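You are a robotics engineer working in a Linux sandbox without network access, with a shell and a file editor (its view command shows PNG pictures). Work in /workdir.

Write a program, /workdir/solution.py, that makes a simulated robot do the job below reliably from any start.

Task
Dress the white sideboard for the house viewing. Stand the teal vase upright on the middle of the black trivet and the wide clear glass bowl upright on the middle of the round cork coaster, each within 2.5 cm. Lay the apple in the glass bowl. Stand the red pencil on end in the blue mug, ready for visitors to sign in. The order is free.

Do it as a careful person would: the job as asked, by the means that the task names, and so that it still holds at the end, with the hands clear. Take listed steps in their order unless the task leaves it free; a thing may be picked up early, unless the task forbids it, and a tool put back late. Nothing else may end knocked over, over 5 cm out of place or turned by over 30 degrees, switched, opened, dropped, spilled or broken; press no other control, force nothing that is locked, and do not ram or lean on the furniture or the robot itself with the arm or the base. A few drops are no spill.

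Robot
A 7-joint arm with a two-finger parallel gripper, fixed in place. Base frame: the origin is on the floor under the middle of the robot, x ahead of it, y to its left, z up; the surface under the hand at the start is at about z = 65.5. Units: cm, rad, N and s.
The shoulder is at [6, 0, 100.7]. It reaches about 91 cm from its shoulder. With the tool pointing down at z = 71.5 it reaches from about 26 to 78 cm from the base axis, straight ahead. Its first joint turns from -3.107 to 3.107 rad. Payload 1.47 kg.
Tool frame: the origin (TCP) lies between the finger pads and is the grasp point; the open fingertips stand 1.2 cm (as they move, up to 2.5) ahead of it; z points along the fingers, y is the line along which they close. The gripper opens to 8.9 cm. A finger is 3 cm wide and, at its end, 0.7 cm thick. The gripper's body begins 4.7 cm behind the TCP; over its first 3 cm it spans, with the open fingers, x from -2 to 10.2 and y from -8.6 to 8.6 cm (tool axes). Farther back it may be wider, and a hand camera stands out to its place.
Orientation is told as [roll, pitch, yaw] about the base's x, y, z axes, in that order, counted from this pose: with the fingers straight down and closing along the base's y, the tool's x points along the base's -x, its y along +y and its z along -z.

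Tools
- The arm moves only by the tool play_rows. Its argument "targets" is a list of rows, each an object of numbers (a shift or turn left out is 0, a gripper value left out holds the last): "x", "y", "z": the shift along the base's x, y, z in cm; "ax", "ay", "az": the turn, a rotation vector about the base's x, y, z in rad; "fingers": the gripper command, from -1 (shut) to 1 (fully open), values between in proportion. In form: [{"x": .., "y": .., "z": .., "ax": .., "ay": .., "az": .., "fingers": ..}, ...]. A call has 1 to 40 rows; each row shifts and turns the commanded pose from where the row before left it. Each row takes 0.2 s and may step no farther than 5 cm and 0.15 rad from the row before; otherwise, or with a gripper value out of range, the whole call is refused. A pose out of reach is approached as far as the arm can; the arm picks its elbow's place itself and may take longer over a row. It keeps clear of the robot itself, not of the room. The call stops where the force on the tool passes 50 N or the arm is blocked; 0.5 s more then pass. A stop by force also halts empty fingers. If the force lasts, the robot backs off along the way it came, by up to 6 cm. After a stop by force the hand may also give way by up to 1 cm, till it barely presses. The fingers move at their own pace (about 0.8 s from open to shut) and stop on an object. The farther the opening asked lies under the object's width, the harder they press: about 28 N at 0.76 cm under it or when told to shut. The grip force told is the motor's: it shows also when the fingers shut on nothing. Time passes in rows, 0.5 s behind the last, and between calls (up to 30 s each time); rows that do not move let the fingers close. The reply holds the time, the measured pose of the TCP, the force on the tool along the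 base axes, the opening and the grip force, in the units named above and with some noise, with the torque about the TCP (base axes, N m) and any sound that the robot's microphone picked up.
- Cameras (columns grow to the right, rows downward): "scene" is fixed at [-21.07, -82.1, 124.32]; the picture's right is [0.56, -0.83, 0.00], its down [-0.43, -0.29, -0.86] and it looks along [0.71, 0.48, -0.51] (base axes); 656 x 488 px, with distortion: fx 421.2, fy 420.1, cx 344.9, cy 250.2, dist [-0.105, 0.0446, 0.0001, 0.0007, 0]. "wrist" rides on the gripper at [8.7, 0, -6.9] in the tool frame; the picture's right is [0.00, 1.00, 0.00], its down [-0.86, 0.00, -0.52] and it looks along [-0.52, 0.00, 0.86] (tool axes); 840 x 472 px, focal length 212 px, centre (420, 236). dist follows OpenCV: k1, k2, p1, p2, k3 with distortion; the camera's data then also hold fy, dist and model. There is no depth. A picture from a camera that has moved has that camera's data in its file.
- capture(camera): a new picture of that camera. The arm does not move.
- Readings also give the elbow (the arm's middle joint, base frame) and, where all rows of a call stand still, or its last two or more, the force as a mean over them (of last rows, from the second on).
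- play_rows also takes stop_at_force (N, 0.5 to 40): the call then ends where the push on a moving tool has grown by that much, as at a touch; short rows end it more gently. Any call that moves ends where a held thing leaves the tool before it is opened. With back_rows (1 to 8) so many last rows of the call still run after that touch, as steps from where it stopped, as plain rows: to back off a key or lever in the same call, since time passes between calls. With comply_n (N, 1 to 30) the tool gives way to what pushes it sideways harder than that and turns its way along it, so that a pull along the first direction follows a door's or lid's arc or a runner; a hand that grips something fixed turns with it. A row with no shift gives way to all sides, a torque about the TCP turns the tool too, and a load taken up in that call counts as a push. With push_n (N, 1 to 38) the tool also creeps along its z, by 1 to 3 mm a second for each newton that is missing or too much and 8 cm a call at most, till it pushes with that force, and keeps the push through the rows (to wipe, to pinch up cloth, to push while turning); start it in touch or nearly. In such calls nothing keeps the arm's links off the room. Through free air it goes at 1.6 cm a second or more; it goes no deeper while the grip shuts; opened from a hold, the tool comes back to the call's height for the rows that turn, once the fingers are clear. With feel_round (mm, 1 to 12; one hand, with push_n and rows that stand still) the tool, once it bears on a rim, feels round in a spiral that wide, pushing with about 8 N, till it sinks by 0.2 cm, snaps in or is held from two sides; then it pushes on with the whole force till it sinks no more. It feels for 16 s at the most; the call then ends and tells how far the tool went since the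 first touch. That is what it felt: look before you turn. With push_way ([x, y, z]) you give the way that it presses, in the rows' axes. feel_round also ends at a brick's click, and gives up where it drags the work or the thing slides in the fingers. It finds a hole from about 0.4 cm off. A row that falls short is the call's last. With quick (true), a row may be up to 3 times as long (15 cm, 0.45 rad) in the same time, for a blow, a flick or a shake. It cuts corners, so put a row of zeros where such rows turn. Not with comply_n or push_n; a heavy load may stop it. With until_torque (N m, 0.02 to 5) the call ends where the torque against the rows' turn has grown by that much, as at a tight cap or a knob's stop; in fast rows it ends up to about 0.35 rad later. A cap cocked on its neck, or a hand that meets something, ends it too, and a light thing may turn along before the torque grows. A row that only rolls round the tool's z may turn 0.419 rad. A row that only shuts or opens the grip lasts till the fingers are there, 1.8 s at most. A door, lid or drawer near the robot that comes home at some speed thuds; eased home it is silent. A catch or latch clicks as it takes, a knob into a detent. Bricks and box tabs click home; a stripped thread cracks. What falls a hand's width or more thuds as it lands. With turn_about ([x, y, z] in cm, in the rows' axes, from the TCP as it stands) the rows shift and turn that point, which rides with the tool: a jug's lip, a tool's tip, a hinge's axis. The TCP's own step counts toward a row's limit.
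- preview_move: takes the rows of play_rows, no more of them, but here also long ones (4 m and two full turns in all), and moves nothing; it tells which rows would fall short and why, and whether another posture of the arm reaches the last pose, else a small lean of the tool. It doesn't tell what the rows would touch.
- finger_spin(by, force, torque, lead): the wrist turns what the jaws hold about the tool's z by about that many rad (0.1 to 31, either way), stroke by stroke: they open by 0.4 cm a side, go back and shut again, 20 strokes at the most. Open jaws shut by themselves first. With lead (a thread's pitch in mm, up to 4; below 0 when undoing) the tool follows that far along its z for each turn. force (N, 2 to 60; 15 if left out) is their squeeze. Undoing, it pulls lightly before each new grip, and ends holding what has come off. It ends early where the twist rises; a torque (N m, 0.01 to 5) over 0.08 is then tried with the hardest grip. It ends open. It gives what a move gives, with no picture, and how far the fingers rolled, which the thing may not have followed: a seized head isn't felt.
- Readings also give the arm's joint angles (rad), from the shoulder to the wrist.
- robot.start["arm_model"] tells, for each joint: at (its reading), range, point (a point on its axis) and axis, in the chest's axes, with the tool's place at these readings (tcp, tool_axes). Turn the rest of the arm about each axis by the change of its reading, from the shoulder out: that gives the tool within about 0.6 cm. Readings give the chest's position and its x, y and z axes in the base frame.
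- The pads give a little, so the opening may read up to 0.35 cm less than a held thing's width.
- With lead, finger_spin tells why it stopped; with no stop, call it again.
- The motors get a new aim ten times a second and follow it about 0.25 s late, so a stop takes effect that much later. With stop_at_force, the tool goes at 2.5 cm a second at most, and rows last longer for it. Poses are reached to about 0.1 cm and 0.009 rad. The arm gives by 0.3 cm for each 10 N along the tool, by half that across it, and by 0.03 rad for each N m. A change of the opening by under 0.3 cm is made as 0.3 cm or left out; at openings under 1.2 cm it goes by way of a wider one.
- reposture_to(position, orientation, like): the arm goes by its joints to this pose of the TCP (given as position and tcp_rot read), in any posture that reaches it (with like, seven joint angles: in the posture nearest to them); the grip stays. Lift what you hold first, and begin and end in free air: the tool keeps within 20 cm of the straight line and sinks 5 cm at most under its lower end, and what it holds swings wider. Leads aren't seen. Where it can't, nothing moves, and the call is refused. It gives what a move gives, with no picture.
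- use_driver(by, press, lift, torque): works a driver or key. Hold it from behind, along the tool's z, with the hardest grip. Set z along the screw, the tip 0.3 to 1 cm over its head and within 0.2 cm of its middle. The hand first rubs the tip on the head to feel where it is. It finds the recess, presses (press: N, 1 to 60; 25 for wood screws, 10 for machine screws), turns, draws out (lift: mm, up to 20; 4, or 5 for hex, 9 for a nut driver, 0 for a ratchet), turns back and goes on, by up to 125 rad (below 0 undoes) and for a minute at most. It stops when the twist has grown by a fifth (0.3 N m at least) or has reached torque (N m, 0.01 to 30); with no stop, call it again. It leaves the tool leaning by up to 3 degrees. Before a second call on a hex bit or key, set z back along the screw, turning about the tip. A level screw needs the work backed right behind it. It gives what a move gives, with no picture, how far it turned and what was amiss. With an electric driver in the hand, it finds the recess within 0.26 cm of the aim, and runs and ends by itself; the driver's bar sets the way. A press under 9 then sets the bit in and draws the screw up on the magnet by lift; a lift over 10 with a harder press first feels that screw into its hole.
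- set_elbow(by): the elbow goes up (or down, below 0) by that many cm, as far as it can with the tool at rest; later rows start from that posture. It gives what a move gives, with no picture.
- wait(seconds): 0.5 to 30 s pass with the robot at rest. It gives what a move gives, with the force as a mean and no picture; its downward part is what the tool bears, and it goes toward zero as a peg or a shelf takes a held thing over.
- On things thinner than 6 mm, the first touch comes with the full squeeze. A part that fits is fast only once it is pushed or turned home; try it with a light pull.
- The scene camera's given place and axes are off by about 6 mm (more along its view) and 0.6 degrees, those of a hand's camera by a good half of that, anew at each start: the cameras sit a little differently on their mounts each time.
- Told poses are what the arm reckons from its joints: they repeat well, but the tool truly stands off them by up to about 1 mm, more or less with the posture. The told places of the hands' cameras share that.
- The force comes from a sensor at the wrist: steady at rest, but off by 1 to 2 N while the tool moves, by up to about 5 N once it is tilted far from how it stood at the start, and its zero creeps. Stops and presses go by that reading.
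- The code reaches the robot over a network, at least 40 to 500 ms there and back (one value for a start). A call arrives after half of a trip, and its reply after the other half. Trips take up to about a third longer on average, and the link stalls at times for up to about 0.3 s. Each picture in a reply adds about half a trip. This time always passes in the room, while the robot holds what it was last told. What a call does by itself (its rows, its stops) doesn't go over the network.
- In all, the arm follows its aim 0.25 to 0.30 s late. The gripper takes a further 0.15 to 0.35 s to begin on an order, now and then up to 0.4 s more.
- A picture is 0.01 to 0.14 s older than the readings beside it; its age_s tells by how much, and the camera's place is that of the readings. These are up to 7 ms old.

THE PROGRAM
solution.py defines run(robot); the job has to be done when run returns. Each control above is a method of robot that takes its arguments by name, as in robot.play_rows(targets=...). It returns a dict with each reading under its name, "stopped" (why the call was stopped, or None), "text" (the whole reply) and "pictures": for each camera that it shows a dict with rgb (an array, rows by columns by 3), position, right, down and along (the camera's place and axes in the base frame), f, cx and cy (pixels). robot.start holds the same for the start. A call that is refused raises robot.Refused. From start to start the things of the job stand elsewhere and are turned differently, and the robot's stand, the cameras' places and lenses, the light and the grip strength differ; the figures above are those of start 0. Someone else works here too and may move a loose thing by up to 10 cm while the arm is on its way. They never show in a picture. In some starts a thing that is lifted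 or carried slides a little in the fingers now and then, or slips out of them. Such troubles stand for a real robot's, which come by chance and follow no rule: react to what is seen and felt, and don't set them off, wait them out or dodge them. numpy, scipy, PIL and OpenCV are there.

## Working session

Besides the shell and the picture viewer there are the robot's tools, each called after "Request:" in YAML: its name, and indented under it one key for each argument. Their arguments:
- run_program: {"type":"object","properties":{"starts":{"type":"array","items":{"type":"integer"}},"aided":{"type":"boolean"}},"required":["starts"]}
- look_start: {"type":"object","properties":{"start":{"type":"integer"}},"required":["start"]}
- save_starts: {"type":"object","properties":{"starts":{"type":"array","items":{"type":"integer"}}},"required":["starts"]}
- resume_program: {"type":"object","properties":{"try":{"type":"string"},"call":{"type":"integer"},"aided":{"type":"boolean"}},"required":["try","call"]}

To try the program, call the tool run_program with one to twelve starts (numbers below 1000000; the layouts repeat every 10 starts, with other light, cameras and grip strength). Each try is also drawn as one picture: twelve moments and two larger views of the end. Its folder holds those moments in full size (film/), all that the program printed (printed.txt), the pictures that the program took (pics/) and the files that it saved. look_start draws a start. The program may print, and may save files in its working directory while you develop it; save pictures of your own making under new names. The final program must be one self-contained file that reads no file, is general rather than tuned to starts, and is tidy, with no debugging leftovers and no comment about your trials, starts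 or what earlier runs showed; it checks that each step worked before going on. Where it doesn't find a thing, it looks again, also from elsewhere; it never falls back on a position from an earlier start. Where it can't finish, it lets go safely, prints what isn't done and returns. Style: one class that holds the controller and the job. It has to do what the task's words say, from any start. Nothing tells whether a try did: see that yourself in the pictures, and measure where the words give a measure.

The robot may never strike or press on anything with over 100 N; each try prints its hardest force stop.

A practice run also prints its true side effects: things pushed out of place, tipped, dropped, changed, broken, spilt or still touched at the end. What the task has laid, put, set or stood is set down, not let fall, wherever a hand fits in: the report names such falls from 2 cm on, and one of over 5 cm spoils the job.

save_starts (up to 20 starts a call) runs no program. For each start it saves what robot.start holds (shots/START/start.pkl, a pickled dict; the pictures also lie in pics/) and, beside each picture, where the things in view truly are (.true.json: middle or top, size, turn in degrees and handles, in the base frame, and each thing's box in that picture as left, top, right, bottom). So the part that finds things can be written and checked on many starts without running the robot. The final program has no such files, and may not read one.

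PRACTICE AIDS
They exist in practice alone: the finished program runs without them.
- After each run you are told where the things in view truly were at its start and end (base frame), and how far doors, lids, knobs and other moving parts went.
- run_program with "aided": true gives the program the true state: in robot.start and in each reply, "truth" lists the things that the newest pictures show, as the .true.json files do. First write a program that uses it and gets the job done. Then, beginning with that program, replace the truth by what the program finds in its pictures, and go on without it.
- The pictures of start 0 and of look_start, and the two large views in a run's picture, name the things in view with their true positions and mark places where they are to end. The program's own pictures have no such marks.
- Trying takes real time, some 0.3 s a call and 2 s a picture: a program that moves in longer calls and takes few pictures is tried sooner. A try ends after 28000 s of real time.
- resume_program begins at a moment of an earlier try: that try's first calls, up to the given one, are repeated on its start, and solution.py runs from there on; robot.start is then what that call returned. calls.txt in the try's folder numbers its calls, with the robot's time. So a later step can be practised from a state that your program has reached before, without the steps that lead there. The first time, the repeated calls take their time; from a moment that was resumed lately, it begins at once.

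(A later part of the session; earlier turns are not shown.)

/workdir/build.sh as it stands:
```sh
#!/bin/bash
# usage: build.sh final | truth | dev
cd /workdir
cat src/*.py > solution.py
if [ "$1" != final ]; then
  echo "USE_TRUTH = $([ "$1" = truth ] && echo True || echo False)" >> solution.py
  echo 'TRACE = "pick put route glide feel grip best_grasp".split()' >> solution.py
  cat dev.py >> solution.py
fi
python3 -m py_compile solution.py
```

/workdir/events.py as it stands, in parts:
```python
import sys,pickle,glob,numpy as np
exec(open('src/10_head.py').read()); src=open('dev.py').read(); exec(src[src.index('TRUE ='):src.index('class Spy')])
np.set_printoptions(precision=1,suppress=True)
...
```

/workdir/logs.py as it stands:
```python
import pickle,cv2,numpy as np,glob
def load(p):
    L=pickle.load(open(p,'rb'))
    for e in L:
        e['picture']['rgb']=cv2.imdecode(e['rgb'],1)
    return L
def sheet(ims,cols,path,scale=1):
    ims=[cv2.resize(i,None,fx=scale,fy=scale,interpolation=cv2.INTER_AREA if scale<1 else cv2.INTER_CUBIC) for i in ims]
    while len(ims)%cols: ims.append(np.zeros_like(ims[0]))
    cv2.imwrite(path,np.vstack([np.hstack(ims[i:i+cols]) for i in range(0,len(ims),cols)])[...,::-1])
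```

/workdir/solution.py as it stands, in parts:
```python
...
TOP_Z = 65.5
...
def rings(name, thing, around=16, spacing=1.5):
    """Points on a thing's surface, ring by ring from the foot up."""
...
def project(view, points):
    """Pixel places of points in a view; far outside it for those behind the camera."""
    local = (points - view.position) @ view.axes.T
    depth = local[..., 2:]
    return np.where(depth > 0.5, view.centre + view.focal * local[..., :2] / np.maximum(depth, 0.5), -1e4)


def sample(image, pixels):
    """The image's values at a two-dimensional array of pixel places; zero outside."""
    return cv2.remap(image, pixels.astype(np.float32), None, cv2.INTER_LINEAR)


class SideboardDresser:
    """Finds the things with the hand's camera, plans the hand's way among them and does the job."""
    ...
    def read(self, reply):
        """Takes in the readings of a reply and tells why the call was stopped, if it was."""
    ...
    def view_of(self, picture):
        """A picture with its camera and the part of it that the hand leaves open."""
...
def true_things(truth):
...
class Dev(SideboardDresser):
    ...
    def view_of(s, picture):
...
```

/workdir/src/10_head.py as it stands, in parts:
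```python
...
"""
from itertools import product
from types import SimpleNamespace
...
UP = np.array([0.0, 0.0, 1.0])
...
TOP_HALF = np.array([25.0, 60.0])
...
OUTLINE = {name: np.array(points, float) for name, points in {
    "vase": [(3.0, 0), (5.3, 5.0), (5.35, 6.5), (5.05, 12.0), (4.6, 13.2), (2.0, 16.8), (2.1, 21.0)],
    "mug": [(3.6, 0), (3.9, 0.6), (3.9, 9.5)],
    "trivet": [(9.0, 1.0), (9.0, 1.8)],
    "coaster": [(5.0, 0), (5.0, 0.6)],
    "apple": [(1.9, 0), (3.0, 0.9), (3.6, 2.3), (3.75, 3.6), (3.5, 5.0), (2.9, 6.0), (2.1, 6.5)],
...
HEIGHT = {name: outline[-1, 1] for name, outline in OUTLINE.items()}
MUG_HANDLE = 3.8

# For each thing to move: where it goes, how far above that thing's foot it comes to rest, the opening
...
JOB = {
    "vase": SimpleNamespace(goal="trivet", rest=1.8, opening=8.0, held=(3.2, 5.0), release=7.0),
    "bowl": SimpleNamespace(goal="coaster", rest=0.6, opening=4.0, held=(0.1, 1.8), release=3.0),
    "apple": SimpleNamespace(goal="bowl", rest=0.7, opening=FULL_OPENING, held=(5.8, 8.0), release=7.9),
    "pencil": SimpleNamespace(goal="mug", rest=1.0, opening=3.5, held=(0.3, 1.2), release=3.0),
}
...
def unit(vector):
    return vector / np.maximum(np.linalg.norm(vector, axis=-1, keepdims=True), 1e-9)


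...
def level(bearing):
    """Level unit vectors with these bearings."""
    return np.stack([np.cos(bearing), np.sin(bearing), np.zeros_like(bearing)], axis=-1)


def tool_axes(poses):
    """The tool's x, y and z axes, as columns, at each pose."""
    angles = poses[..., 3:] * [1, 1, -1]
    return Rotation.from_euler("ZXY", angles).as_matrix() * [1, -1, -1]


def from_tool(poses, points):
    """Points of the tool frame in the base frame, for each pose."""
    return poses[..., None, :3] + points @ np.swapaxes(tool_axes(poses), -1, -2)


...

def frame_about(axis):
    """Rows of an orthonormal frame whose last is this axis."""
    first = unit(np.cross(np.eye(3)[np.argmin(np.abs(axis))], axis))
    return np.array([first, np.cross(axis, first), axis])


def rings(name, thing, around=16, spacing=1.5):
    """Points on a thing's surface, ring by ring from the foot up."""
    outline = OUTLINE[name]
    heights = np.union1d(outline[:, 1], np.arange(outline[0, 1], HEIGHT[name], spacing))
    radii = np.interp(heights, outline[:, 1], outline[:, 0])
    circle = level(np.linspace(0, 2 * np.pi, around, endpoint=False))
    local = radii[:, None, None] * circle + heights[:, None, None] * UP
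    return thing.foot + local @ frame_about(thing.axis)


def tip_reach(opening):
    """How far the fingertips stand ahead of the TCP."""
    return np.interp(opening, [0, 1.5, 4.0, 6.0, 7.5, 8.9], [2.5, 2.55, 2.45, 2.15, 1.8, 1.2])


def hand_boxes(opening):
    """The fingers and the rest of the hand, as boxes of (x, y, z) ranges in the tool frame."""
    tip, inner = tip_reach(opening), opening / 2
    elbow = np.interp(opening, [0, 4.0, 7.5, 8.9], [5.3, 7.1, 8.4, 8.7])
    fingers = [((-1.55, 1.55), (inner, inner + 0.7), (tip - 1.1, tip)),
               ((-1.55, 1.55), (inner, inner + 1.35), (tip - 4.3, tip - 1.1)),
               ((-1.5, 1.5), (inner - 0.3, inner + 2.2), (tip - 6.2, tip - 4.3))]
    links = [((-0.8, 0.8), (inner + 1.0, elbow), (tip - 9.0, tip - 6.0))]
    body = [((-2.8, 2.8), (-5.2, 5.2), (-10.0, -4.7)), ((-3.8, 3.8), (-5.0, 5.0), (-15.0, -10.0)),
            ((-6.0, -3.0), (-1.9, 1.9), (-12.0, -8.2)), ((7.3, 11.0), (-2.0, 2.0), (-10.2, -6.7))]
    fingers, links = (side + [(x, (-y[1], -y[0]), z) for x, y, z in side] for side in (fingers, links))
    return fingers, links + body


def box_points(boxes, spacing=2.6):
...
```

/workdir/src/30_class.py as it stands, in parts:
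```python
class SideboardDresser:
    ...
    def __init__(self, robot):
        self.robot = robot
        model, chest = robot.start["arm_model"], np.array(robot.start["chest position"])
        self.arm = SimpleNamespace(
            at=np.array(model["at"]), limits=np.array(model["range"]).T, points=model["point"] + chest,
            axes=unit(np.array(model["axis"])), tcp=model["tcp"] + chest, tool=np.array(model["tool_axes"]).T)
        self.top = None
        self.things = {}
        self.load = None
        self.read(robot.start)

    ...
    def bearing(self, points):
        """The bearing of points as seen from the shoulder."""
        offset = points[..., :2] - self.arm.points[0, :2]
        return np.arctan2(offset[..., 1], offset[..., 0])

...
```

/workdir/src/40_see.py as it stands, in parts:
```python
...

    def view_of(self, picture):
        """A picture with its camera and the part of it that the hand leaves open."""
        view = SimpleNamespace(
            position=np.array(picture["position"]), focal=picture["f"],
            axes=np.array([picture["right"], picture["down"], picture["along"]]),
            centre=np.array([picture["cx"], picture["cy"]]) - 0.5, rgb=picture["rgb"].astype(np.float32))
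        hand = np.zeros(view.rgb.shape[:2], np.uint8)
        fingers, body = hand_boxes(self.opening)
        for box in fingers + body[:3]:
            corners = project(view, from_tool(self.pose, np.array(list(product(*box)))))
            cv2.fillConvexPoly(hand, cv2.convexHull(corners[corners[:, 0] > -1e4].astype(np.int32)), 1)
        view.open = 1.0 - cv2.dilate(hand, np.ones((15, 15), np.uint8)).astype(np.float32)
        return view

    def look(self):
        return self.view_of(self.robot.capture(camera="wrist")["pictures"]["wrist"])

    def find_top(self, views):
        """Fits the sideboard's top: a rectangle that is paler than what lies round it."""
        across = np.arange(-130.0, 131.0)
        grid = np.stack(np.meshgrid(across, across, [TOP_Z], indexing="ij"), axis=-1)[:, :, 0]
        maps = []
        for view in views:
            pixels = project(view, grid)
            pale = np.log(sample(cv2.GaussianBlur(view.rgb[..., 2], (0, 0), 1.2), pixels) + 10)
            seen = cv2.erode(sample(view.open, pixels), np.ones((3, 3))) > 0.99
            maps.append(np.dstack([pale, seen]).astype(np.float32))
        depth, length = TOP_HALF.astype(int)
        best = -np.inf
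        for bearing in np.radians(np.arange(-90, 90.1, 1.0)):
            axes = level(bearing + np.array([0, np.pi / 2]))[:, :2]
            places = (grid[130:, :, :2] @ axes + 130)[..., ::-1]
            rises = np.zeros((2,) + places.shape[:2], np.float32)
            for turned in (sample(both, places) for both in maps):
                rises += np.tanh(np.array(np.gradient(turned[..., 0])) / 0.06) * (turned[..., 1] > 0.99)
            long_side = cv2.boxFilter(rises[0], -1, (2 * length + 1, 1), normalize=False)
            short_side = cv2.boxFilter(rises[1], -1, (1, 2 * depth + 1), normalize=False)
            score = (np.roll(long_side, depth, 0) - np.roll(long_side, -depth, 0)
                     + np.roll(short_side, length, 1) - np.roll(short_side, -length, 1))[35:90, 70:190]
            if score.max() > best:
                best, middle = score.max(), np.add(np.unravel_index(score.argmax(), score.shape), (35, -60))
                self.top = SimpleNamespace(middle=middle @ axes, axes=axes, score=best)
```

View /workdir/viz/a.png

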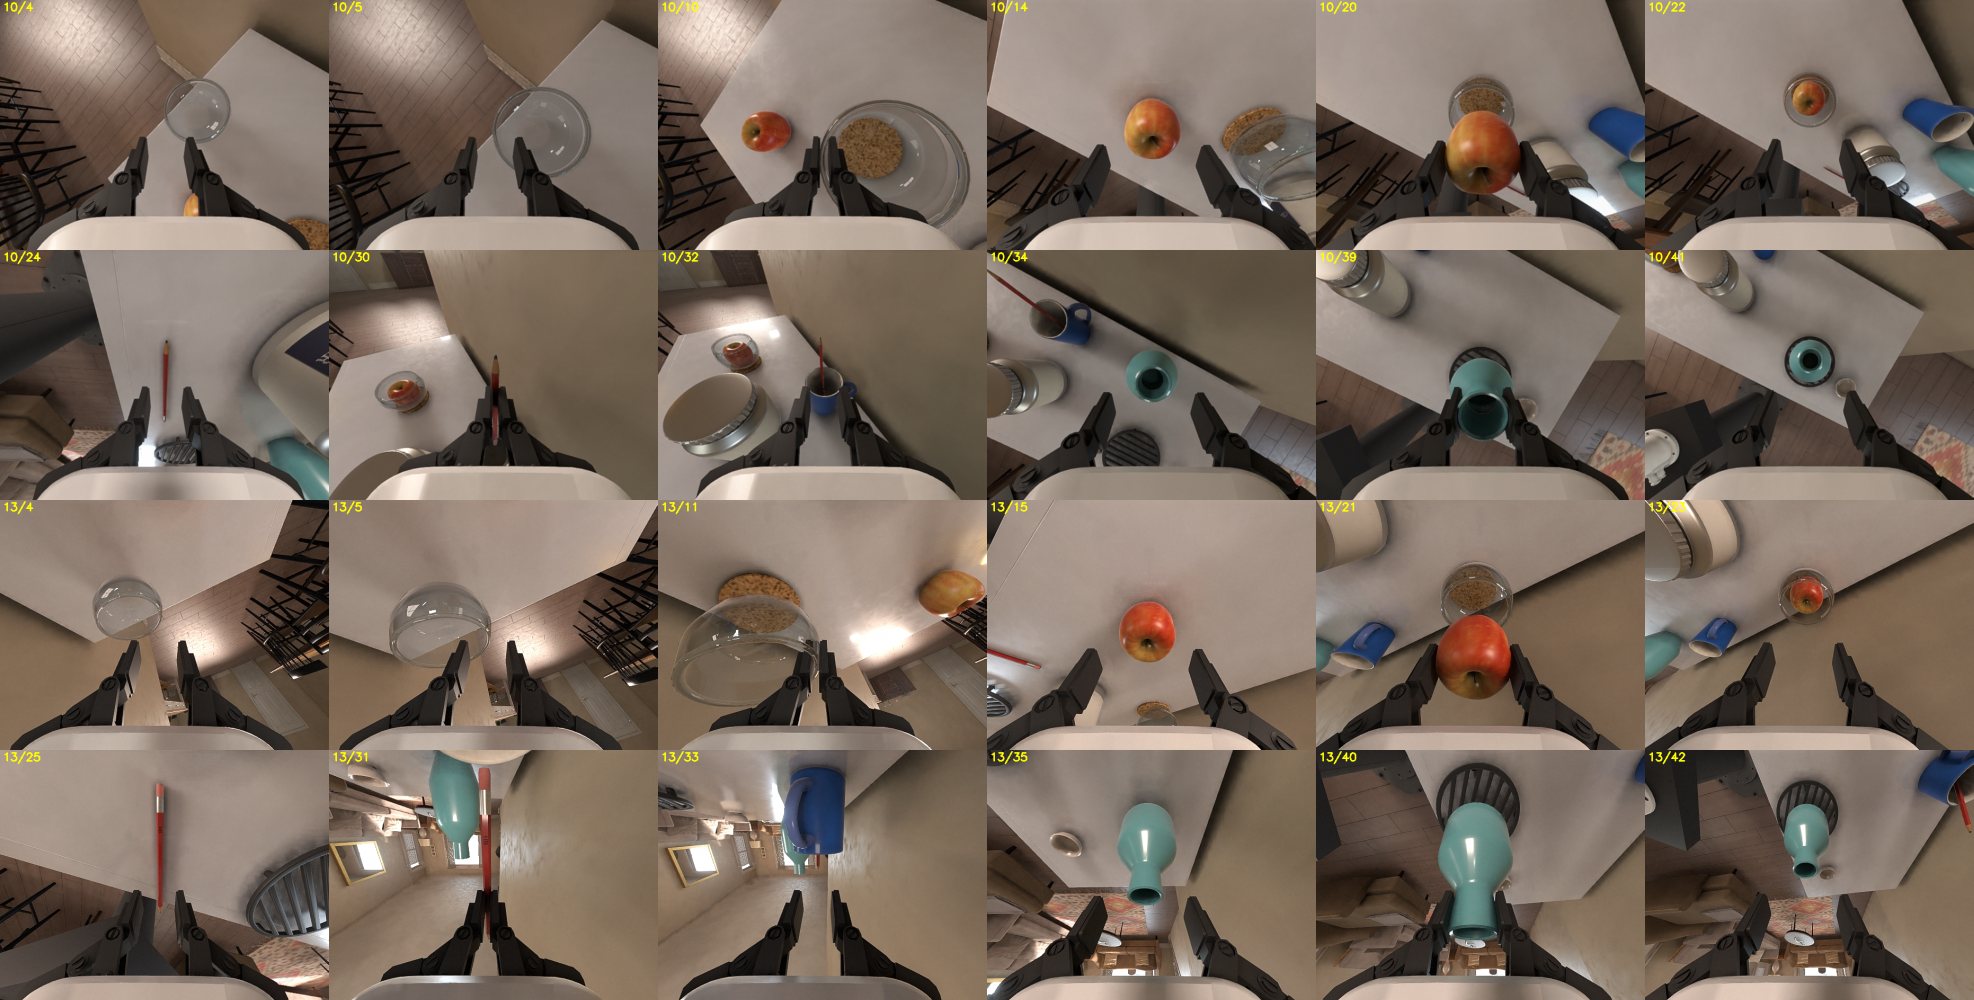

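```bash
cd /workdir && cat > bench.py <<'EOF'
"""offline replay helpers"""
import pickle,glob,types,time,sys
from logs import *
exec(open('solution.py').read())
START=pickle.load(open('shots/0/start.pkl','rb'))
def runs(*pats): return sorted(sum([glob.glob(f'runs/{a}/log.pkl') for a in pats or ('006_*','007_*')],[]))
def dresser(): return SideboardDresser(types.SimpleNamespace(start=START))
def view(j,e):
    j.pose,j.opening=e['pose'],e['opening']; j.load=e['load'] and SimpleNamespace(**e['load'])
    return j.view_of(e['picture'])
def truths(L):
    out=[];cur={}
    for e in L[:4]:
        for n,t in true_things(e['truth']).items(): cur.setdefault(n,t)
    for e in L:
        cur=dict(cur); cur.update(true_things(e['truth'])); out.append(cur)
    return out
EOF
cat > t_col.py <<'EOF'
from bench import *
import matplotlib; matplotlib.use('Agg'); import matplotlib.pyplot as plt
EOF
python3 -c "import matplotlib" 2>&1; cat > t_col.py <<'EOF'
from bench import *
S={}
for p in runs():
    L=load(p); T=truths(L); j=dresser(); j.top=SimpleNamespace(**L[-1]['top']); whites=[]
    for i in list(range(1,6))+list(range(12,len(L),3)):
        e=L[i]; v=view(j,e); lg=np.log(cv2.GaussianBlur(v.rgb,(0,0),0.8)+8)
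        g=np.stack(np.meshgrid(np.arange(-23,24,2.),np.arange(-58,59,2.)),-1)@j.top.axes+j.top.middle; g=np.dstack([g,np.full(g.shape[:2],TOP_Z)])
        px=project(v,g); ok=sample(v.open,px)>.99
        if ok.sum()<30: continue
        w=np.median(sample(lg,px)[ok],0); whites.append(w); t=lg-w
        f=np.dstack([t[...,0]-t[...,1],t[...,2]-t[...,1],t.mean(-1)])
        S.setdefault('top',[]).append(sample(f,px)[ok][::5])
        for n,th in true_things(e['truth']).items():
            if n in('bowl',) or (e['load'] and e['load']['name']==n) or (i>5 and n in('coaster','trivet','pencil')): continue
            R=rings(n,th,12,0.7); c=R.mean(1,keepdims=True); R=c+(R-c)*(0.2 if n=='pencil' else 0.7)
            if n=='mug': R=R[:5]
            if n=='pencil': R=R[5:-5]
            px=project(v,R); ok=sample(v.open,px)>.99
            S.setdefault(n,[]).append(sample(f,px)[ok])
    W=np.array(whites); C=np.c_[W[:,0]-W[:,1],W[:,2]-W[:,1],np.exp(W.mean(1))]
    print(p[5:17],'white',C.mean(0),'sd',C.std(0),C[:,2].min().round(),C[:,2].max().round())
for n,s in S.items():
    s=np.vstack(s); print(n,len(s)); print(np.percentile(s,[3,10,25,50,75,90,97],axis=0).T)
EOF
python3 t_col.py
```

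```text
Traceback (most recent call last):
  File "<string>", line 1, in <module>
    import matplotlib
ModuleNotFoundError: No module named 'matplotlib'
006_start1/l white [  0.11  -0.09 134.2 ] sd [0.02 0.01 9.76] 111.0 149.0
006_start3/l white [  0.11  -0.05 154.29] sd [ 0.01  0.01 13.48] 118.0 173.0
006_start4/l white [  0.08  -0.06 146.97] sd [0.01 0.01 7.36] 133.0 166.0
006_start5/l white [  0.09  -0.04 135.56] sd [0.01 0.01 8.61] 120.0 152.0
006_start6/l white [  0.09  -0.03 146.54] sd [ 0.03  0.01 15.22] 117.0 176.0
006_start7/l white [  0.07  -0.04 139.08] sd [0.01 0.01 6.73] 126.0 148.0
006_start8/l white [  0.13  -0.07 179.93] sd [0.01 0.01 9.41] 163.0 199.0
006_start9/l white [  0.13  -0.08 161.69] sd [ 0.02  0.01 12.42] 139.0 194.0
007_start10/ white [  0.07  -0.06 134.57] sd [ 0.01  0.01 11.83] 115.0 164.0
007_start12/ white [  0.01   0.01 138.66] sd [ 0.02  0.01 10.4 ] 123.0 159.0
007_start13/ white [  0.09  -0.08 143.76] sd [ 0.03  0.02 10.41] 123.0 164.0
007_start14/ white [  0.07  -0.05 162.52] sd [0.01 0.01 9.93] 143.0 179.0
007_start15/ white [  0.05   0.   166.2 ] sd [ 0.01  0.01 11.26] 142.0 184.0
007_start16/ white [  0.08  -0.07 157.16] sd [ 0.07  0.01 19.47] 117.0 181.0
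007_start17/ white [  0.08  -0.05 204.06] sd [ 0.01  0.01 13.25] 183.0 231.0
007_start18/ white [  0.1   -0.05 164.25] sd [0.02 0.01 7.3 ] 152.0 177.0
top 40428
[[-0.38 -0.07 -0.01 -0.    0.01  0.04  0.26]
 [-0.3  -0.06 -0.01  0.    0.01  0.04  0.09]
 [-1.   -0.55 -0.17 -0.    0.09  0.18  0.35]]
vase 36603
[[-0.53 -0.45 -0.42 -0.39 -0.35 -0.29 -0.16]
 [-0.04 -0.01  0.01  0.02  0.04  0.05  0.07]
 [-1.57 -0.87 -0.45 -0.31 -0.21 -0.1   0.02]]
trivet 1342
[[-0.12 -0.1  -0.06 -0.02 -0.    0.01  0.02]
 [-0.02 -0.01  0.01  0.03  0.06  0.09  0.11]
 [-1.43 -1.29 -1.12 -0.87 -0.68 -0.44 -0.02]]
coaster 1368
[[ 0.01  0.23  0.25  0.27  0.28  0.29  0.31]
 [-0.49 -0.46 -0.44 -0.42 -0.39 -0.36 -0.03]
 [-0.72 -0.6  -0.53 -0.46 -0.39 -0.33  0.34]]
apple 21601
[[ 0.08  0.21  0.27  0.39  0.58  0.76  0.89]
 [-0.65 -0.61 -0.56 -0.46 -0.26 -0.14 -0.03]
 [-1.03 -0.88 -0.76 -0.6  -0.45 -0.3  -0.  ]]
pencil 6595
[[-0.02  0.04  0.13  0.36  0.59  0.74  0.85]
 [-0.1  -0.08 -0.05 -0.02  0.01  0.03  0.05]
 [-1.01 -0.9  -0.77 -0.53 -0.33 -0.12  0.39]]
mug 8927
[[-0.66 -0.62 -0.56 -0.42 -0.2   0.02  0.07]
 [-0.13 -0.05  0.37  0.52  0.58  0.6   0.61]
 [-1.53 -1.25 -1.07 -0.91 -0.74 -0.54 -0.31]]
tin 30950
[[-0.08 -0.02  0.01  0.04  0.07  0.08  0.1 ]
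 [-0.17 -0.14 -0.11 -0.07 -0.04 -0.01  0.06]
 [-0.95 -0.6  -0.51 -0.36 -0.13  0.06  0.27]]
dish 3708
[[-0.33 -0.02  0.05  0.07  0.09  0.1   0.14]
 [-0.12 -0.11 -0.1  -0.08 -0.06 -0.    0.02]
 [-0.67 -0.55 -0.44 -0.33 -0.2  -0.1   0.03]]
```

```bash
cd /workdir && python3 - <<'EOF'
import re
h=open('src/10_head.py').read()
old=h[h.index('def frame_about'):h.index('def tip_reach')]
new='''def frame_about(axis):
    """Rows of an orthonormal frame whose last is this axis, for each axis."""
    first = unit(np.cross(np.eye(3)[np.argmin(np.abs(axis), axis=-1)], axis))
    return np.stack([first, np.cross(axis, first), axis], axis=-2)


def circle(count):
    """Level unit vectors, evenly spread."""
    return level(np.linspace(0, 2 * np.pi, count, endpoint=False))


@lru_cache(None)
def surface(name, spacing=1.5):
    """Points spread over a thing's surface, and their normals, in its own frame."""
    outline = OUTLINE[name] if name in HOLLOW else np.vstack([OUTLINE[name], (0, HEIGHT[name])])
    points, normals = [], []
    for low, high in zip(outline, outline[1:]):
        (out, rise), count = unit(high - low), int(np.linalg.norm(high - low) / spacing) + 1
        for radius, height in np.linspace(low, high, 2 * count + 1)[1::2]:
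            ring = circle(int(2 * np.pi * radius / spacing) + 3)
            points.append(radius * ring + height * UP)
            normals.append(rise * ring - out * UP)
    return np.vstack(points), np.vstack(normals)


def rings(name, thing):
    """Points on a thing's outline, all round it."""
    outline = OUTLINE[name]
    heights = np.union1d(outline[:, 1], np.arange(outline[0, 1], HEIGHT[name], 1.5))
    radii = np.interp(heights, outline[:, 1], outline[:, 0])
    local = radii[:, None, None] * circle(16) + heights[:, None, None] * UP
    return thing.foot + local @ frame_about(thing.axis)


'''
h=h.replace(old,new).replace('from itertools import product','from functools import lru_cache\nfrom itertools import product')
h=h.replace('MUG_HANDLE = 3.8\n','''HOLLOW = ("vase", "mug", "bowl", "dish")
MUG_HANDLE = 3.8
# The radii of the sharp edges round each thing's top.
RIMS = {"vase": (2.1, 1.7), "mug": (3.9, 3.55), "trivet": (9.0,), "coaster": (5.0,), "tin": (5.3,),
        "bowl": (5.2, 4.85), "dish": (3.55, 3.3)}
''')
open('src/10_head.py','w').write(h)
EOF
cat > src/20_vision.py <<'EOF'
def project(view, points):
    """Pixel places of points in a view; far outside it for those behind the camera."""
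    local = (points - view.position) @ view.axes.T
    depth = local[..., 2:]
    return np.where(depth > 0.5, view.centre + view.focal * local[..., :2] / np.maximum(depth, 0.5), -1e4)


def sample(image, pixels):
    """The image's values at a two-dimensional array of pixel places; zero outside."""
    return cv2.remap(image, pixels.astype(np.float32), None, cv2.INTER_LINEAR)


def uncovered(view, solids, margin):
    """A mask of the pixels that stay clear of some convex solids, each given by its points."""
    covered = np.zeros(view.tone.shape[:2], np.uint8)
    for solid in solids:
        pixels = project(view, solid.reshape(-1, 3))
        pixels = pixels[pixels[:, 0] > -1e4].astype(np.int32)
        if len(pixels):
            cv2.fillConvexPoly(covered, cv2.convexHull(pixels), 1)
    return 1.0 - cv2.dilate(covered, np.ones((2 * margin + 1,) * 2, np.uint8)).astype(np.float32)


def ramp(values, zero, one):
    return np.clip((values - zero) / (one - zero), 0, 1)


def likeness(name, tone):
    """How much each pixel has a thing's colour, from its log colour against white; None if it has none."""
    warm, cool = tone[..., 0] - tone[..., 1], tone[..., 2] - tone[..., 1]
    if name == "vase":
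        return ramp(warm, -0.12, -0.28) * ramp(cool, 0.25, 0.12)
    if name == "mug":
        return ramp(cool, 0.15, 0.35)
    if name == "trivet":
        return ramp(tone[..., 1], -0.3, -0.7) * ramp(np.hypot(warm, cool), 0.22, 0.12)
    if name == "coaster":
        return ramp(warm, 0.08, 0.18) * ramp(cool, -0.15, -0.3) * ramp(warm - cool, 0.92, 0.78)
    if name == "apple":
        return ramp(warm - cool, 0.55, 0.8)
    if name == "pencil":
        return ramp(warm + cool, 0.08, 0.3)
    return None


def edge_field(tone):
    """At each pixel the doubled angle of the edge's normal, as a vector that nears 1 on any clear edge."""
    down, right = np.gradient(cv2.GaussianBlur(tone, (0, 0), 0.6), axis=(0, 1))
    power = (right ** 2 + down ** 2).sum(axis=2)
    doubled = np.dstack([(right ** 2 - down ** 2).sum(axis=2), (2 * right * down).sum(axis=2)])
    return doubled / (power + 8 * np.median(power) + 2e-4)[..., None]


def edge_support(view, edges, points, tangents):
    """How clearly the picture has an edge at each point, running along its tangent."""
    pixels = project(view, points)
    x, y = np.moveaxis(unit(project(view, points + 0.05 * tangents) - pixels), -1, 0)
    field = sample(edges, pixels)
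    return field[..., 0] * (y * y - x * x) - field[..., 1] * 2 * x * y


def evidence(name, sight, feet, axes):
    """What a view says of a thing at each place: over 0 for it, under 0 against it and 0 if it is hidden."""
    view, total = sight.view, np.zeros(len(feet))
    if name == "pencil":
        points = feet[:, None] + np.linspace(2.3, 14.9, 22)[:, None] * axes[:, None]
        aside = unit(np.cross(points - view.position, axes[:, None]))
        beside = np.maximum(*(sample(sight.colour, project(view, points + side * aside)) for side in (-1.1, 1.1)))
        pixels = project(view, points)
        return ((sample(sight.colour, pixels) - 0.35) * (1 - beside) * sample(sight.clear, pixels)).mean(axis=1)
    frames = frame_about(axes)
    if sight.colour is not None:
        points, normals = surface(name, sight.spacing)
        points = feet[:, None] + points @ frames
        facing = np.clip(np.sum(unit(view.position - points) * (normals @ frames), axis=-1) * 5, 0, 1)
        pixels = project(view, points)
        votes = (sample(sight.colour, pixels) - 0.45) * sample(sight.clear, pixels) * facing
        total += votes.sum(axis=1) / np.maximum(facing.sum(axis=1), len(normals) / 4)
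    if name in RIMS:
        around = circle(int(72 / sight.spacing))
        points = np.vstack([radius * around + HEIGHT[name] * UP for radius in RIMS[name]])
        tangents = np.tile(np.cross(UP, around), (len(RIMS[name]), 1))
        points = feet[:, None] + points @ frames
        votes = edge_support(view, sight.edges, points, tangents @ frames) - 0.15
        total += (votes * sample(sight.clear, project(view, points))).mean(axis=1)
    return total

EOF
python3 - <<'EOF'
s=open('/workdir/src/40_see.py').read()
old=s[s.index('    def view_of'):s.index('    def look')]
new='''    def view_of(self, picture):
        """A picture with its camera and the part of it that the hand and its load leave open."""
        tone = np.log(picture["rgb"].astype(np.float32) + 8)
        view = SimpleNamespace(
            position=picture["position"] + tool_axes(self.pose) @ self.camera_shift, focal=picture["f"],
            axes=np.array([picture["right"], picture["down"], picture["along"]]), pose=self.pose,
            centre=np.array([picture["cx"], picture["cy"]]) - 0.5, tone=tone, edges=edge_field(tone))
        fingers, body = hand_boxes(self.opening)
        solids = [from_tool(self.pose, np.array(list(product(*box)))) for box in fingers + body[:3]]
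        if self.load and self.load.name != "bowl":
            solids.append(from_tool(self.pose, rings(self.load.name, self.load).reshape(-1, 3)))
        view.open = uncovered(view, solids, 7)
        return view

'''
s=s.replace(old,new)
s=s.replace('pale = np.log(sample(cv2.GaussianBlur(view.rgb[..., 2], (0, 0), 1.2), pixels) + 10)','pale = sample(cv2.GaussianBlur(view.tone[..., 2], (0, 0), 1.2), pixels)')
s=s.replace(', score=best)',')')
s=s.rstrip()+'''

    def top_grid(self, step, margin=0.0):
        """Points spread over the sideboard's top and a margin round it."""
        places = np.array(list(product(*(np.arange(-half, half + 0.01, step) for half in TOP_HALF + margin))))
        return np.c_[self.top.middle + places @ self.top.axes, np.full(len(places), TOP_Z)]

    def find_white(self, views):
        """Takes the colour of the top as the white that other colours are told against."""
        tones = []
        for view in views:
            pixels = project(view, self.top_grid(2.0, -2.0)[None])
            tones.append(sample(view.tone, pixels)[sample(view.open, pixels) > 0.99])
        self.white = np.median(np.vstack(tones), axis=0)

    def sight_of(self, name, view):
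        """What a view holds for finding a thing: its colour, the edges, and where nothing else hides it."""
        others = [rings(other, thing) for other, thing in self.things.items()
                  if other != name and other in OPAQUE and not (self.load and other == self.load.name)]
        colour = likeness(name, cv2.GaussianBlur(view.tone, (0, 0), 0.7) - self.white)
        return SimpleNamespace(view=view, colour=colour, clear=view.open * uncovered(view, others, 2))

    def weigh(self, name, sights, feet, axes, step):
        """The views' mean evidence for a thing at each of some places that lie this far apart."""
        total = np.zeros(len(feet))
        for sight in sights:
            scale = sight.view.focal / max(np.linalg.norm(feet + HEIGHT[name] * axes - sight.view.position, axis=1).min(), 8)
            sight.edges = cv2.GaussianBlur(sight.view.edges, (0, 0), max(0.35 * step * scale, 0.5))
            sight.spacing = 3.0 if step > 0.4 else 1.0
            for first in range(0, len(feet), 2000):
                part = slice(first, first + 2000)
                total[part] += evidence(name, sight, feet[part], axes[part])
        return total / len(sights)

    def standing(self, name, spots):
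        """Feet and axes of a thing that stands at these spots, on the top or on what lies there."""
        feet = np.c_[spots[:, :2], np.full(len(spots), TOP_Z)]
        for support, (radius, rise) in SUPPORTS.items():
            if name in JOB and support != name and support in self.things:
                below = self.things[support].foot
                feet[np.linalg.norm((feet - below)[:, :2], axis=1) < radius, 2] = below[2] + rise
        return feet, np.tile(UP, (len(feet), 1))

    def lying(self, name, spots):
        """Feet and axes of a thing that lies with its middle at these spots, each with its bearing."""
        axes = level(spots[:, 2])
        middles = self.standing(name, spots)[0] + OUTLINE[name][:, 0].max() * UP
        return middles - HEIGHT[name] / 2 * axes, axes

    def fit(self, name, sights, posed, spots):
        """The best of some spots (x, y, bearing) for a thing, refined, and the evidence for it."""
        if not len(spots):
            return None, 0.0
        scores, found = self.weigh(name, sights, *posed(name, spots), 0.5), []
        turns = np.arange(-2, 3) * 0.12 if posed == self.lying else [0]
        steps = np.array(list(product(range(-3, 4), range(-3, 4), turns)))
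        for _ in range(3):
            spot = spots[np.argmax(scores)]
            scores[np.linalg.norm((spots - spot)[:, :2], axis=1) < 2] = -np.inf
            for step in (0.25, 0.08):
                feet, axes = posed(name, spot + step * steps)
                near = self.weigh(name, sights, feet, axes, step)
                best = np.argmax(near)
                spot = spot + step * steps[best]
            found.append((SimpleNamespace(foot=feet[best], axis=axes[best]), near[best]))
        return max(found, key=lambda pair: pair[1])

    def seek(self, name, views, near=None):
        """A thing's likeliest place, anywhere on the top or near a point, and the evidence for it."""
        sights, spots = [self.sight_of(name, view) for view in views], self.top_grid(0.5)
        if near is not None:
            spots = spots[np.linalg.norm((spots - near)[:, :2], axis=1) < 13]
        if name != "pencil":
            return self.fit(name, sights, self.standing, spots)
        red = np.max([sample(sight.colour * sight.clear, project(sight.view, spots[:, None] + 0.4 * UP))[:, 0]
                      for sight in sights], axis=0)
        spots = [(x, y, bearing) for x, y, _ in spots[red > 0.3] for bearing in np.arange(0, np.pi, 0.08)]
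        return self.fit(name, sights, self.lying, np.array(spots))

'''
open('/workdir/src/40_see.py','w').write(s)
c=open('/workdir/src/30_class.py').read()
c=c.replace("        self.top = None\n","        self.camera_shift = np.zeros(3)\n        self.white = None\n        self.top = None\n")
open('/workdir/src/30_class.py','w').write(c)
h=open('/workdir/src/10_head.py').read()
h=h.replace('MUG_HANDLE = 3.8\n','OPAQUE = ("vase", "mug", "tin", "apple")\nMUG_HANDLE = 3.8\n# For what others may stand on: how far from its middle they do, and how high over its foot.\nSUPPORTS = {"trivet": (8.0, 1.8), "coaster": (4.5, 0.6), "bowl": (3.0, 0.45)}\n')
open('/workdir/src/10_head.py','w').write(h)
EOF
./build.sh truth
cat > t_survey.py <<'EOF'
from bench import *
R={}
for p in runs(*sys.argv[1:]):
    L=load(p); T=truths(L); j=dresser(); V=[view(j,e) for e in L[:4]]; j.find_top(V); V=V[1:]; j.find_white(V); t0=time.time()
    for n in ('vase','mug','apple','tin','trivet','coaster','bowl','dish','pencil'):
        th,sc=j.seek(n,V); j.things[n]=th
        mid=lambda t:t.foot+t.axis*HEIGHT[n]/2
        e=np.linalg.norm((mid(th)-mid(T[3][n]))[:2]) if n in T[3] else np.nan
        R.setdefault(n,[]).append((e,sc))
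    print(p[5:16],round(time.time()-t0,1),end='; ',flush=True)
print()
for n,r in R.items(): print(n.ljust(8),'err',' '.join('%5.2f'%a for a,b in r)); print(' '*8,'sc ',' '.join('%5.2f'%b for a,b in r))
EOF
python3 t_survey.py
```

```text
006_start1/ 14.6; 006_start3/ 16.0; 006_start4/ 14.5; 006_start5/ 13.6; 006_start6/ 14.3; 006_start7/ 13.8; 006_start8/ 13.6; 006_start9/ 14.0; 007_start10 15.0; 007_start12 13.3; 007_start13 14.4; 007_start14 14.6; 007_start15 14.1; 007_start16 13.6; 007_start17 15.7; 007_start18 13.8; 
vase     err  0.26  0.29  0.23  0.26  0.17  0.15  0.26  0.18  0.49  0.63  0.44  0.21  0.38  0.37  0.75  0.21
         sc   0.48  0.64  0.73  0.49  0.55  0.69  0.66  0.51  0.70  0.62  0.59  0.77  0.52  0.50  0.52  0.47
mug      err  0.53  0.52  0.18  0.41  0.43  0.30  0.29  0.41  0.52  0.71  0.64  0.16  0.52  0.37  0.35  0.29
         sc   0.84  1.00  0.92  0.75  0.57  0.82  0.88  0.86  0.88  0.76  0.86  0.94  0.78  0.67  0.77  0.68
apple    err  0.47  0.67  0.57  0.94  0.13  0.42  0.55  0.81  0.37  0.53  0.80  0.43  0.68  0.93  0.40  0.86
         sc   0.07  0.24  0.23  0.12  0.28  0.34  0.21  0.28  0.28  0.31  0.23  0.22  0.10  0.32  0.31  0.19
tin      err  0.42  0.39  0.50  0.44  0.24  0.25  0.58  0.48  0.23  0.43  0.53  0.02  0.63  0.53  1.22  1.27
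         sc   0.29  0.29  0.37  0.38  0.17  0.29  0.31  0.30  0.39  0.32  0.22  0.38  0.43  0.27  0.31  0.18
trivet   err  0.63  0.34  0.75  0.10  0.73  0.06  0.32  0.45  0.29  0.70  0.95  0.40  0.65  0.40  0.66  0.74
         sc   0.74  0.62  0.69  1.11  0.89  0.96  0.80  0.75  1.01  0.92  0.69  0.72  0.98  1.04  0.92  0.70
coaster  err  0.73  0.52  0.48  0.42  0.49  0.74  0.58  0.41  0.41  0.56  0.67  0.06  0.52  0.50  0.39  0.55
         sc   1.05  1.01  0.87  0.90  0.82  0.81  0.98  1.10  0.89  1.09  0.85  0.92  1.04  1.01  1.05  0.70
bowl     err  0.35  0.38  0.44  0.61  0.27  0.19  0.41  0.58  0.49  0.43  0.82  0.26  0.69  0.60  0.16  0.55
         sc   0.13  0.25  0.27  0.27  0.23  0.29  0.33  0.15  0.30  0.22  0.29  0.25  0.28  0.24  0.29  0.10
dish     err  0.56  0.64  0.53  0.20  0.84  0.11  0.52  0.34  0.20  1.08  0.72  0.06  0.78  0.43  1.21  1.29
         sc   0.35  0.46  0.55  0.25  0.26  0.19  0.19  0.29  0.32  0.20  0.48  0.52  0.28  0.23  0.18  0.18
pencil   err  0.35  0.14  0.65  0.51  0.77  0.18  1.35  0.44  0.47  0.85  1.10  0.44  0.72  1.08  0.21  1.92
         sc   0.43  0.43  0.51  0.45  0.40  0.25  0.32  0.33  0.50  0.40  0.43  0.50  0.39  0.42  0.28  0.32
```

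```bash
cd /workdir && cat > t_cal.py <<'EOF'
from bench import *
from scipy.optimize import minimize
out={}
for p in runs():
    L=load(p); j=dresser(); D=[]
    for i,e in enumerate(L):
        if e['load'] and i%3: continue
        v=view(j,e); pts=[];tan=[]
        for n,t in true_things(e['truth']).items():
            if n not in RIMS or (e['load'] and e['load']['name']==n) or n in('tin',): continue
            c=circle(40)
            for r in RIMS[n]: pts.append(t.foot+r*c+HEIGHT[n]*UP); tan.append(np.cross(UP,c))
        if not pts: continue
        pts=np.vstack(pts)[None];tan=np.vstack(tan)[None]; w=sample(v.open,project(v,pts))
        v.tone=v.open=None; D.append((v,pts,tan,w,tool_axes(v.pose),v.position.copy(),v.axes.copy()))
    x=np.zeros(6)
    for sg in (2.5,1.2,0.6):
        E=[cv2.GaussianBlur(d[0].edges,(0,0),sg) for d in D]
        def f(x):
            s=0
            for (v,pts,tan,w,T,p0,a0),ed in zip(D,E):
                v.position=p0+T@x[:3]; v.axes=a0@Rotation.from_rotvec(T@x[3:]/30).as_matrix().T
                s+=(edge_support(v,ed,pts,tan)*w).sum()
            return -s
        x=minimize(f,x,method='Nelder-Mead',options=dict(initial_simplex=np.vstack([x,x+np.eye(6)*0.08*sg]),maxfev=250)).x
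    print(p[5:16],x[:3],np.degrees(x[3:]/30),round(f(np.zeros(6))),round(f(x)),flush=True); out[p]=x
pickle.dump(out,open('cal.pkl','wb'))
EOF
python3 t_cal.py
```

```text
006_start1/ [-0.1   0.08  0.33] [0.35 0.54 0.07] -1798 -2222
006_start3/ [ 0.08 -0.12  0.13] [-0.32 -0.33 -0.03] -1965 -2119
006_start4/ [-0.14 -0.02 -0.04] [-0.08 -0.11 -0.37] -2865 -3365
006_start5/ [-0.34  0.04 -0.02] [ 0.21 -0.02 -0.36] -2262 -2789
006_start6/ [-0.07 -0.01 -0.4 ] [-0.15 -0.23  0.23] -1529 -2522
006_start7/ [ 0.05  0.2  -0.21] [0.3  0.13 0.  ] -1963 -2218
006_start8/ [ 0.24 -0.2  -0.11] [0.09 0.06 0.16] -2345 -2828
006_start9/ [0.29 0.36 0.38] [-0.08 -0.21  0.12] -1696 -2255
007_start10 [-0.25 -0.15  0.14] [ 0.08 -0.24 -0.37] -2316 -2962
007_start12 [-0.34 -0.52  0.13] [-0.02  0.21  0.17] -2032 -2975
007_start13 [0.   0.65 0.29] [ 0.16 -0.05 -0.45] -1320 -2215
007_start14 [ 0.02  0.27 -0.07] [0.11 0.11 0.01] -2703 -2931
007_start15 [-0.02  0.19 -0.12] [-0.13 -0.21 -0.18] -2127 -2734
007_start16 [ 0.29 -0.11  0.15] [-0.1   0.12 -0.04] -1815 -2533
007_start17 [-0.24  0.03  0.24] [ 0.12 -0.32  0.36] -2980 -3691
007_start18 [-0.14 -0.09  0.9 ] [-0.2   0.09 -0.24] -1470 -2378
```

```bash
cd /workdir && cat >> bench.py <<'EOF'
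def true_cam(v,x):
    T=tool_axes(v.pose); v.position=v.position+T@x[:3]; v.axes=v.axes@Rotation.from_rotvec(T@x[3:]/30).as_matrix().T; return v
EOF
python3 - <<'EOF'
from bench import *
C=pickle.load(open('cal.pkl','rb')); ims=[]
for r in ('007_start18','007_start13','006_start7'):
    p=f'runs/{r}/log.pkl'; L=load(p); j=dresser(); e=L[2]; v=true_cam(view(j,e),C[p]); print(e['opening'])
    for x0 in (250,490):
        S=8; im=cv2.resize((255*(e['picture']['rgb'][255:355,x0:x0+100]/255.)**0.5).astype(np.uint8),None,fx=S,fy=S,interpolation=cv2.INTER_CUBIC)
        for box in hand_boxes(e['opening'])[0]:
            P=np.array(list(product(*box))); px=(project(v,from_tool(v.pose,P))-(x0,255)+0.5)*S
            for a in range(8):
                for b in (1,2,4):
                    if not a&b: cv2.line(im,tuple(px[a].astype(int)),tuple(px[a|b].astype(int)),(255,0,0),1)
        ims.append(im)
sheet([ims[i] for i in (0,2,4,1,3,5)],3,'viz/a.png',0.7)
EOF
```

```text
8.88
8.88
8.89
```

View /workdir/viz/a.png

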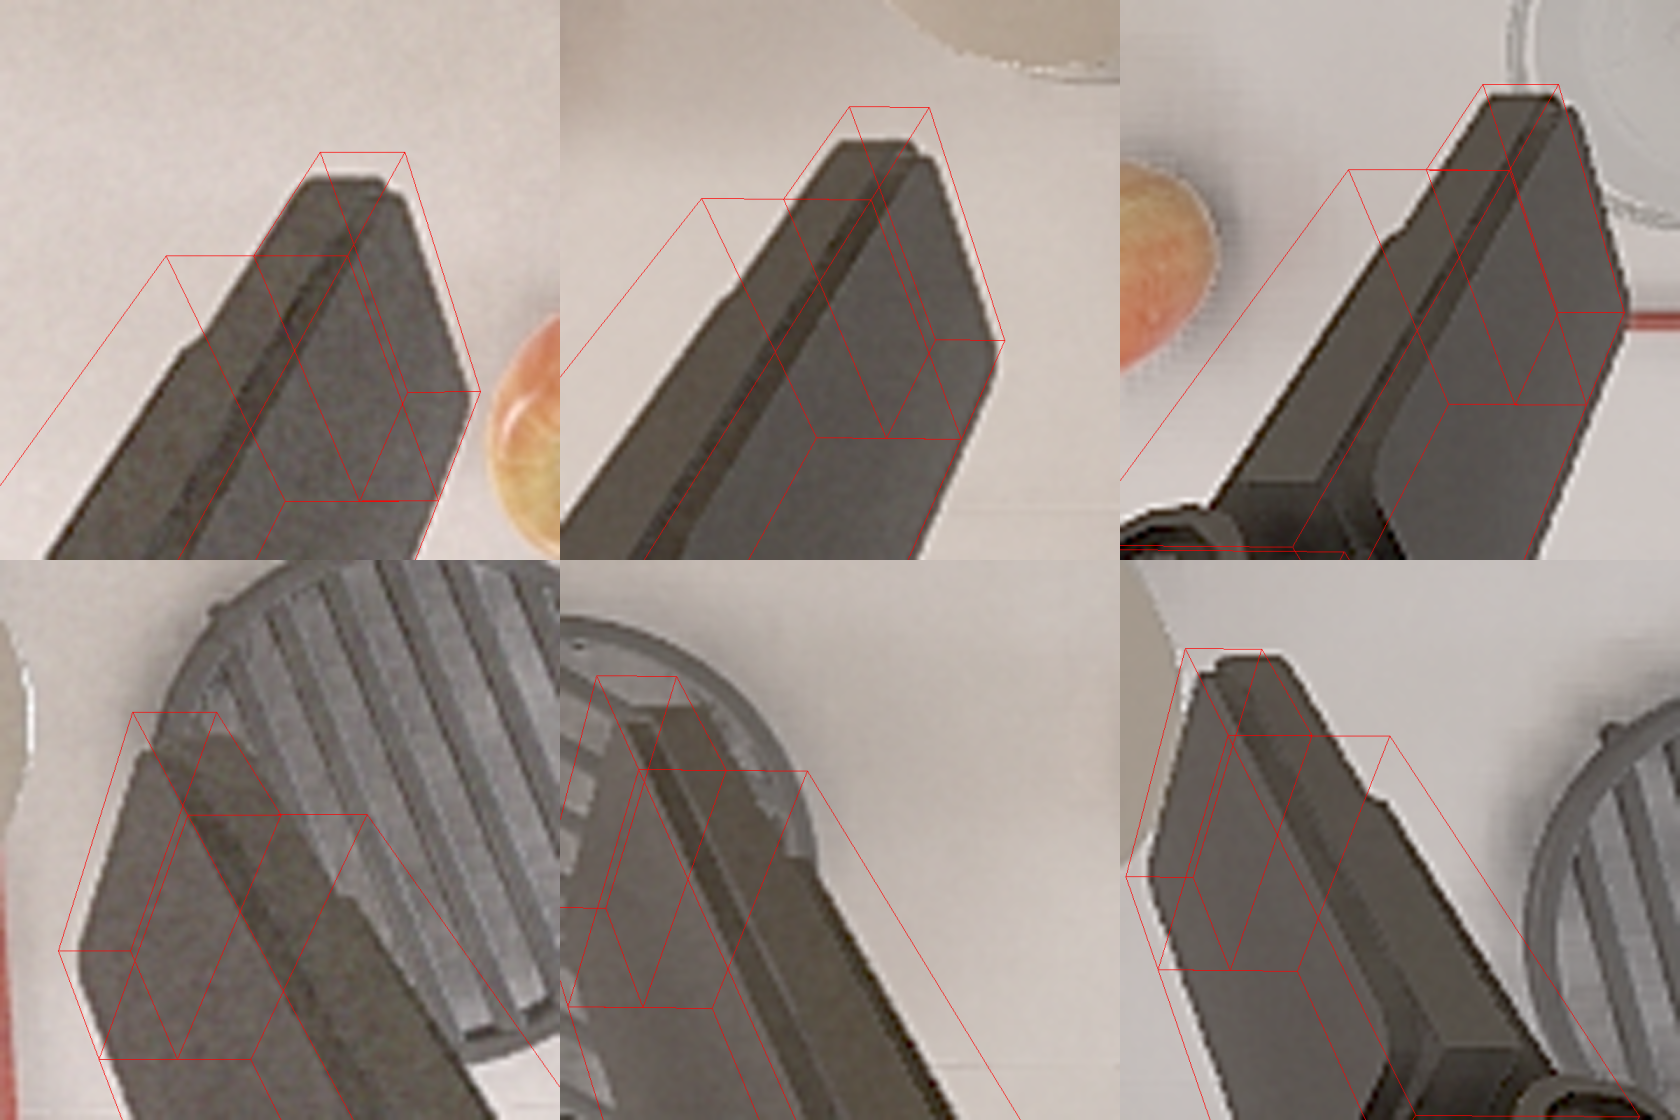

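```bash
cd /workdir && cat > t_cal2.py <<'EOF'
from bench import *
from scipy.optimize import minimize
C=pickle.load(open('cal.pkl','rb')); D=[]
def probes(q):
    xa,xb,th,tip,ptip=q; i=4.44
    seg=np.array([[(xa,i+.2,tip),(xa,i+th-.1,tip)],[(xa,i+th,tip-.2),(xa,i+th,tip-1.6)],[(1.1,i,ptip),(-1.1,i,ptip)],[(-xb,i,tip-.5),(-xb,i,tip-2.5)]])
    seg=np.vstack([seg,seg*[1,-1,1]]); P=np.linspace(seg[:,0],seg[:,1],6).reshape(-1,3); return P,np.tile(unit(seg[:,1]-seg[:,0]),(6,1))
for p in runs():
    L=load(p); j=dresser(); V=[view(j,e) for e in L[1:4]]; v=V[0]; ed=edge_field(np.max([u.tone for u in V],0))
    import copy; u=true_cam(copy.copy(v),C[p]); D.append((p,v,u,ed))
def sc(v,ed,P,T,shift=np.zeros((1,3))):
    A=tool_axes(v.pose); pts=v.pose[:3]+(P-shift[:,None])@A.T; return edge_support(v,ed,pts,T@A.T).mean(1)
B=[cv2.GaussianBlur(d[3],(0,0),1.5) for d in D]
q=minimize(lambda q:-sum(sc(d[2],b,*probes(q))[0] for d,b in zip(D,B)),[1.45,1.5,.7,1.1,1.0],method='Nelder-Mead').x; print(q)
P,T=probes(q); E=[]
for p,v,u,ed in D:
    x=np.zeros(3); g=np.array(list(product(range(-8,9),repeat=3)))
    for st,sg in((.14,1.5),(.03,.8)):
        s=sc(v,cv2.GaussianBlur(ed,(0,0),sg),P,T,x+st*g); x=x+st*g[s.argmax()]
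    # residual error at a point 5 cm ahead of the TCP
    w=copy.copy(v); w.position=v.position+tool_axes(v.pose)@x; X=from_tool(v.pose,np.array([[0,0,8.],[0,0,25]]))
    print(p[5:16],x,x-C[p][:3],round(s.max(),2),(project(w,X)-project(u,X)).ravel(),(project(v,X)-project(u,X)).ravel()); E.append(x-C[p][:3])
print(np.mean(E,0),np.std(E,0))
EOF
python3 t_cal2.py
```

```text
[1.56 1.36 0.73 1.02 0.99]
006_start1/ [-0.03 -0.03  0.39] [ 0.07 -0.11  0.06] 0.95 [ 0.19 -0.82 -0.59 -1.56] [-0.18 -2.92 -0.79 -2.07]
006_start3/ [-0.06  0.06  0.  ] [-0.14  0.18 -0.13] 0.91 [-1.16 -1.05 -0.    0.16] [-0.42 -0.42  0.4   0.56]
006_start4/ [-0.17  0.11 -0.06] [-0.03  0.13 -0.02] 0.94 [-0.6  -0.07 -0.16  0.19] [0.75 2.11 0.57 1.44]
006_start5/ [-0.39  0.11  0.06] [-0.05  0.07  0.08] 0.89 [-0.91  0.04 -0.91 -0.11] [ 0.48  3.87 -0.17  2.41]
006_start6/ [-0.11 -0.11 -0.48] [-0.04 -0.1  -0.08] 0.9 [1.29 0.02 1.01 0.55] [-0.06  4.05  0.28  2.14]
006_start7/ [ 0.11  0.03 -0.31] [ 0.06 -0.17 -0.1 ] 0.85 [ 1.08 -0.39  0.   -0.27] [ 1.42  0.32  0.19 -0.44]
006_start8/ [ 0.25 -0.28  0.  ] [ 0.01 -0.08  0.11] 0.92 [0.41 0.51 0.05 0.01] [-3.   -2.14 -1.81 -1.66]
006_start9/ [0.17 0.28 0.33] [-0.12 -0.08 -0.05] 0.93 [ 0.97 -0.83  0.7  -0.08] [ 4.44 -4.71  2.57 -1.83]
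007_start10 [-0.25 -0.11  0.14] [ 0.    0.04 -0.  ] 0.94 [-0.07  0.89 -0.2   0.96] [-1.46  2.71 -0.94  2.39]
007_start12 [-0.31 -0.5   0.06] [ 0.03  0.02 -0.07] 0.93 [-0.53 -0.89 -0.24 -0.77] [-6.72  2.06 -3.58  1.21]
007_start13 [0.06 0.64 0.39] [ 0.06 -0.01  0.1 ] 0.9 [ 0.45  1.47 -0.07  0.79] [ 8.44 -1.59  4.23 -0.32]
007_start14 [-0.03  0.25 -0.11] [-0.05 -0.02 -0.04] 0.94 [-0.18 -1.2  -0.32 -0.86] [ 2.88 -0.2   1.35 -0.46]
007_start15 [-0.03  0.36 -0.19] [-0.01  0.17 -0.07] 0.96 [-1.33  0.3  -0.47  0.67] [3.06 1.78 1.92 1.22]
007_start16 [ 0.36 -0.03  0.11] [ 0.07  0.08 -0.04] 0.89 [-0.55 -0.02 -0.1  -0.12] [-0.9  -4.5  -0.29 -2.72]
007_start17 [-0.28 -0.14  0.11] [-0.04 -0.17 -0.13] 0.92 [ 1.11 -0.05  0.36  0.79] [-0.61  2.29 -0.58  2.48]
007_start18 [-0.11  0.    0.92] [0.03 0.09 0.02] 0.86 [-0.    0.15  0.4  -0.12] [ 0.05 -4.54  0.42 -1.07]
[-0.01  0.   -0.02] [0.06 0.11 0.08]
```

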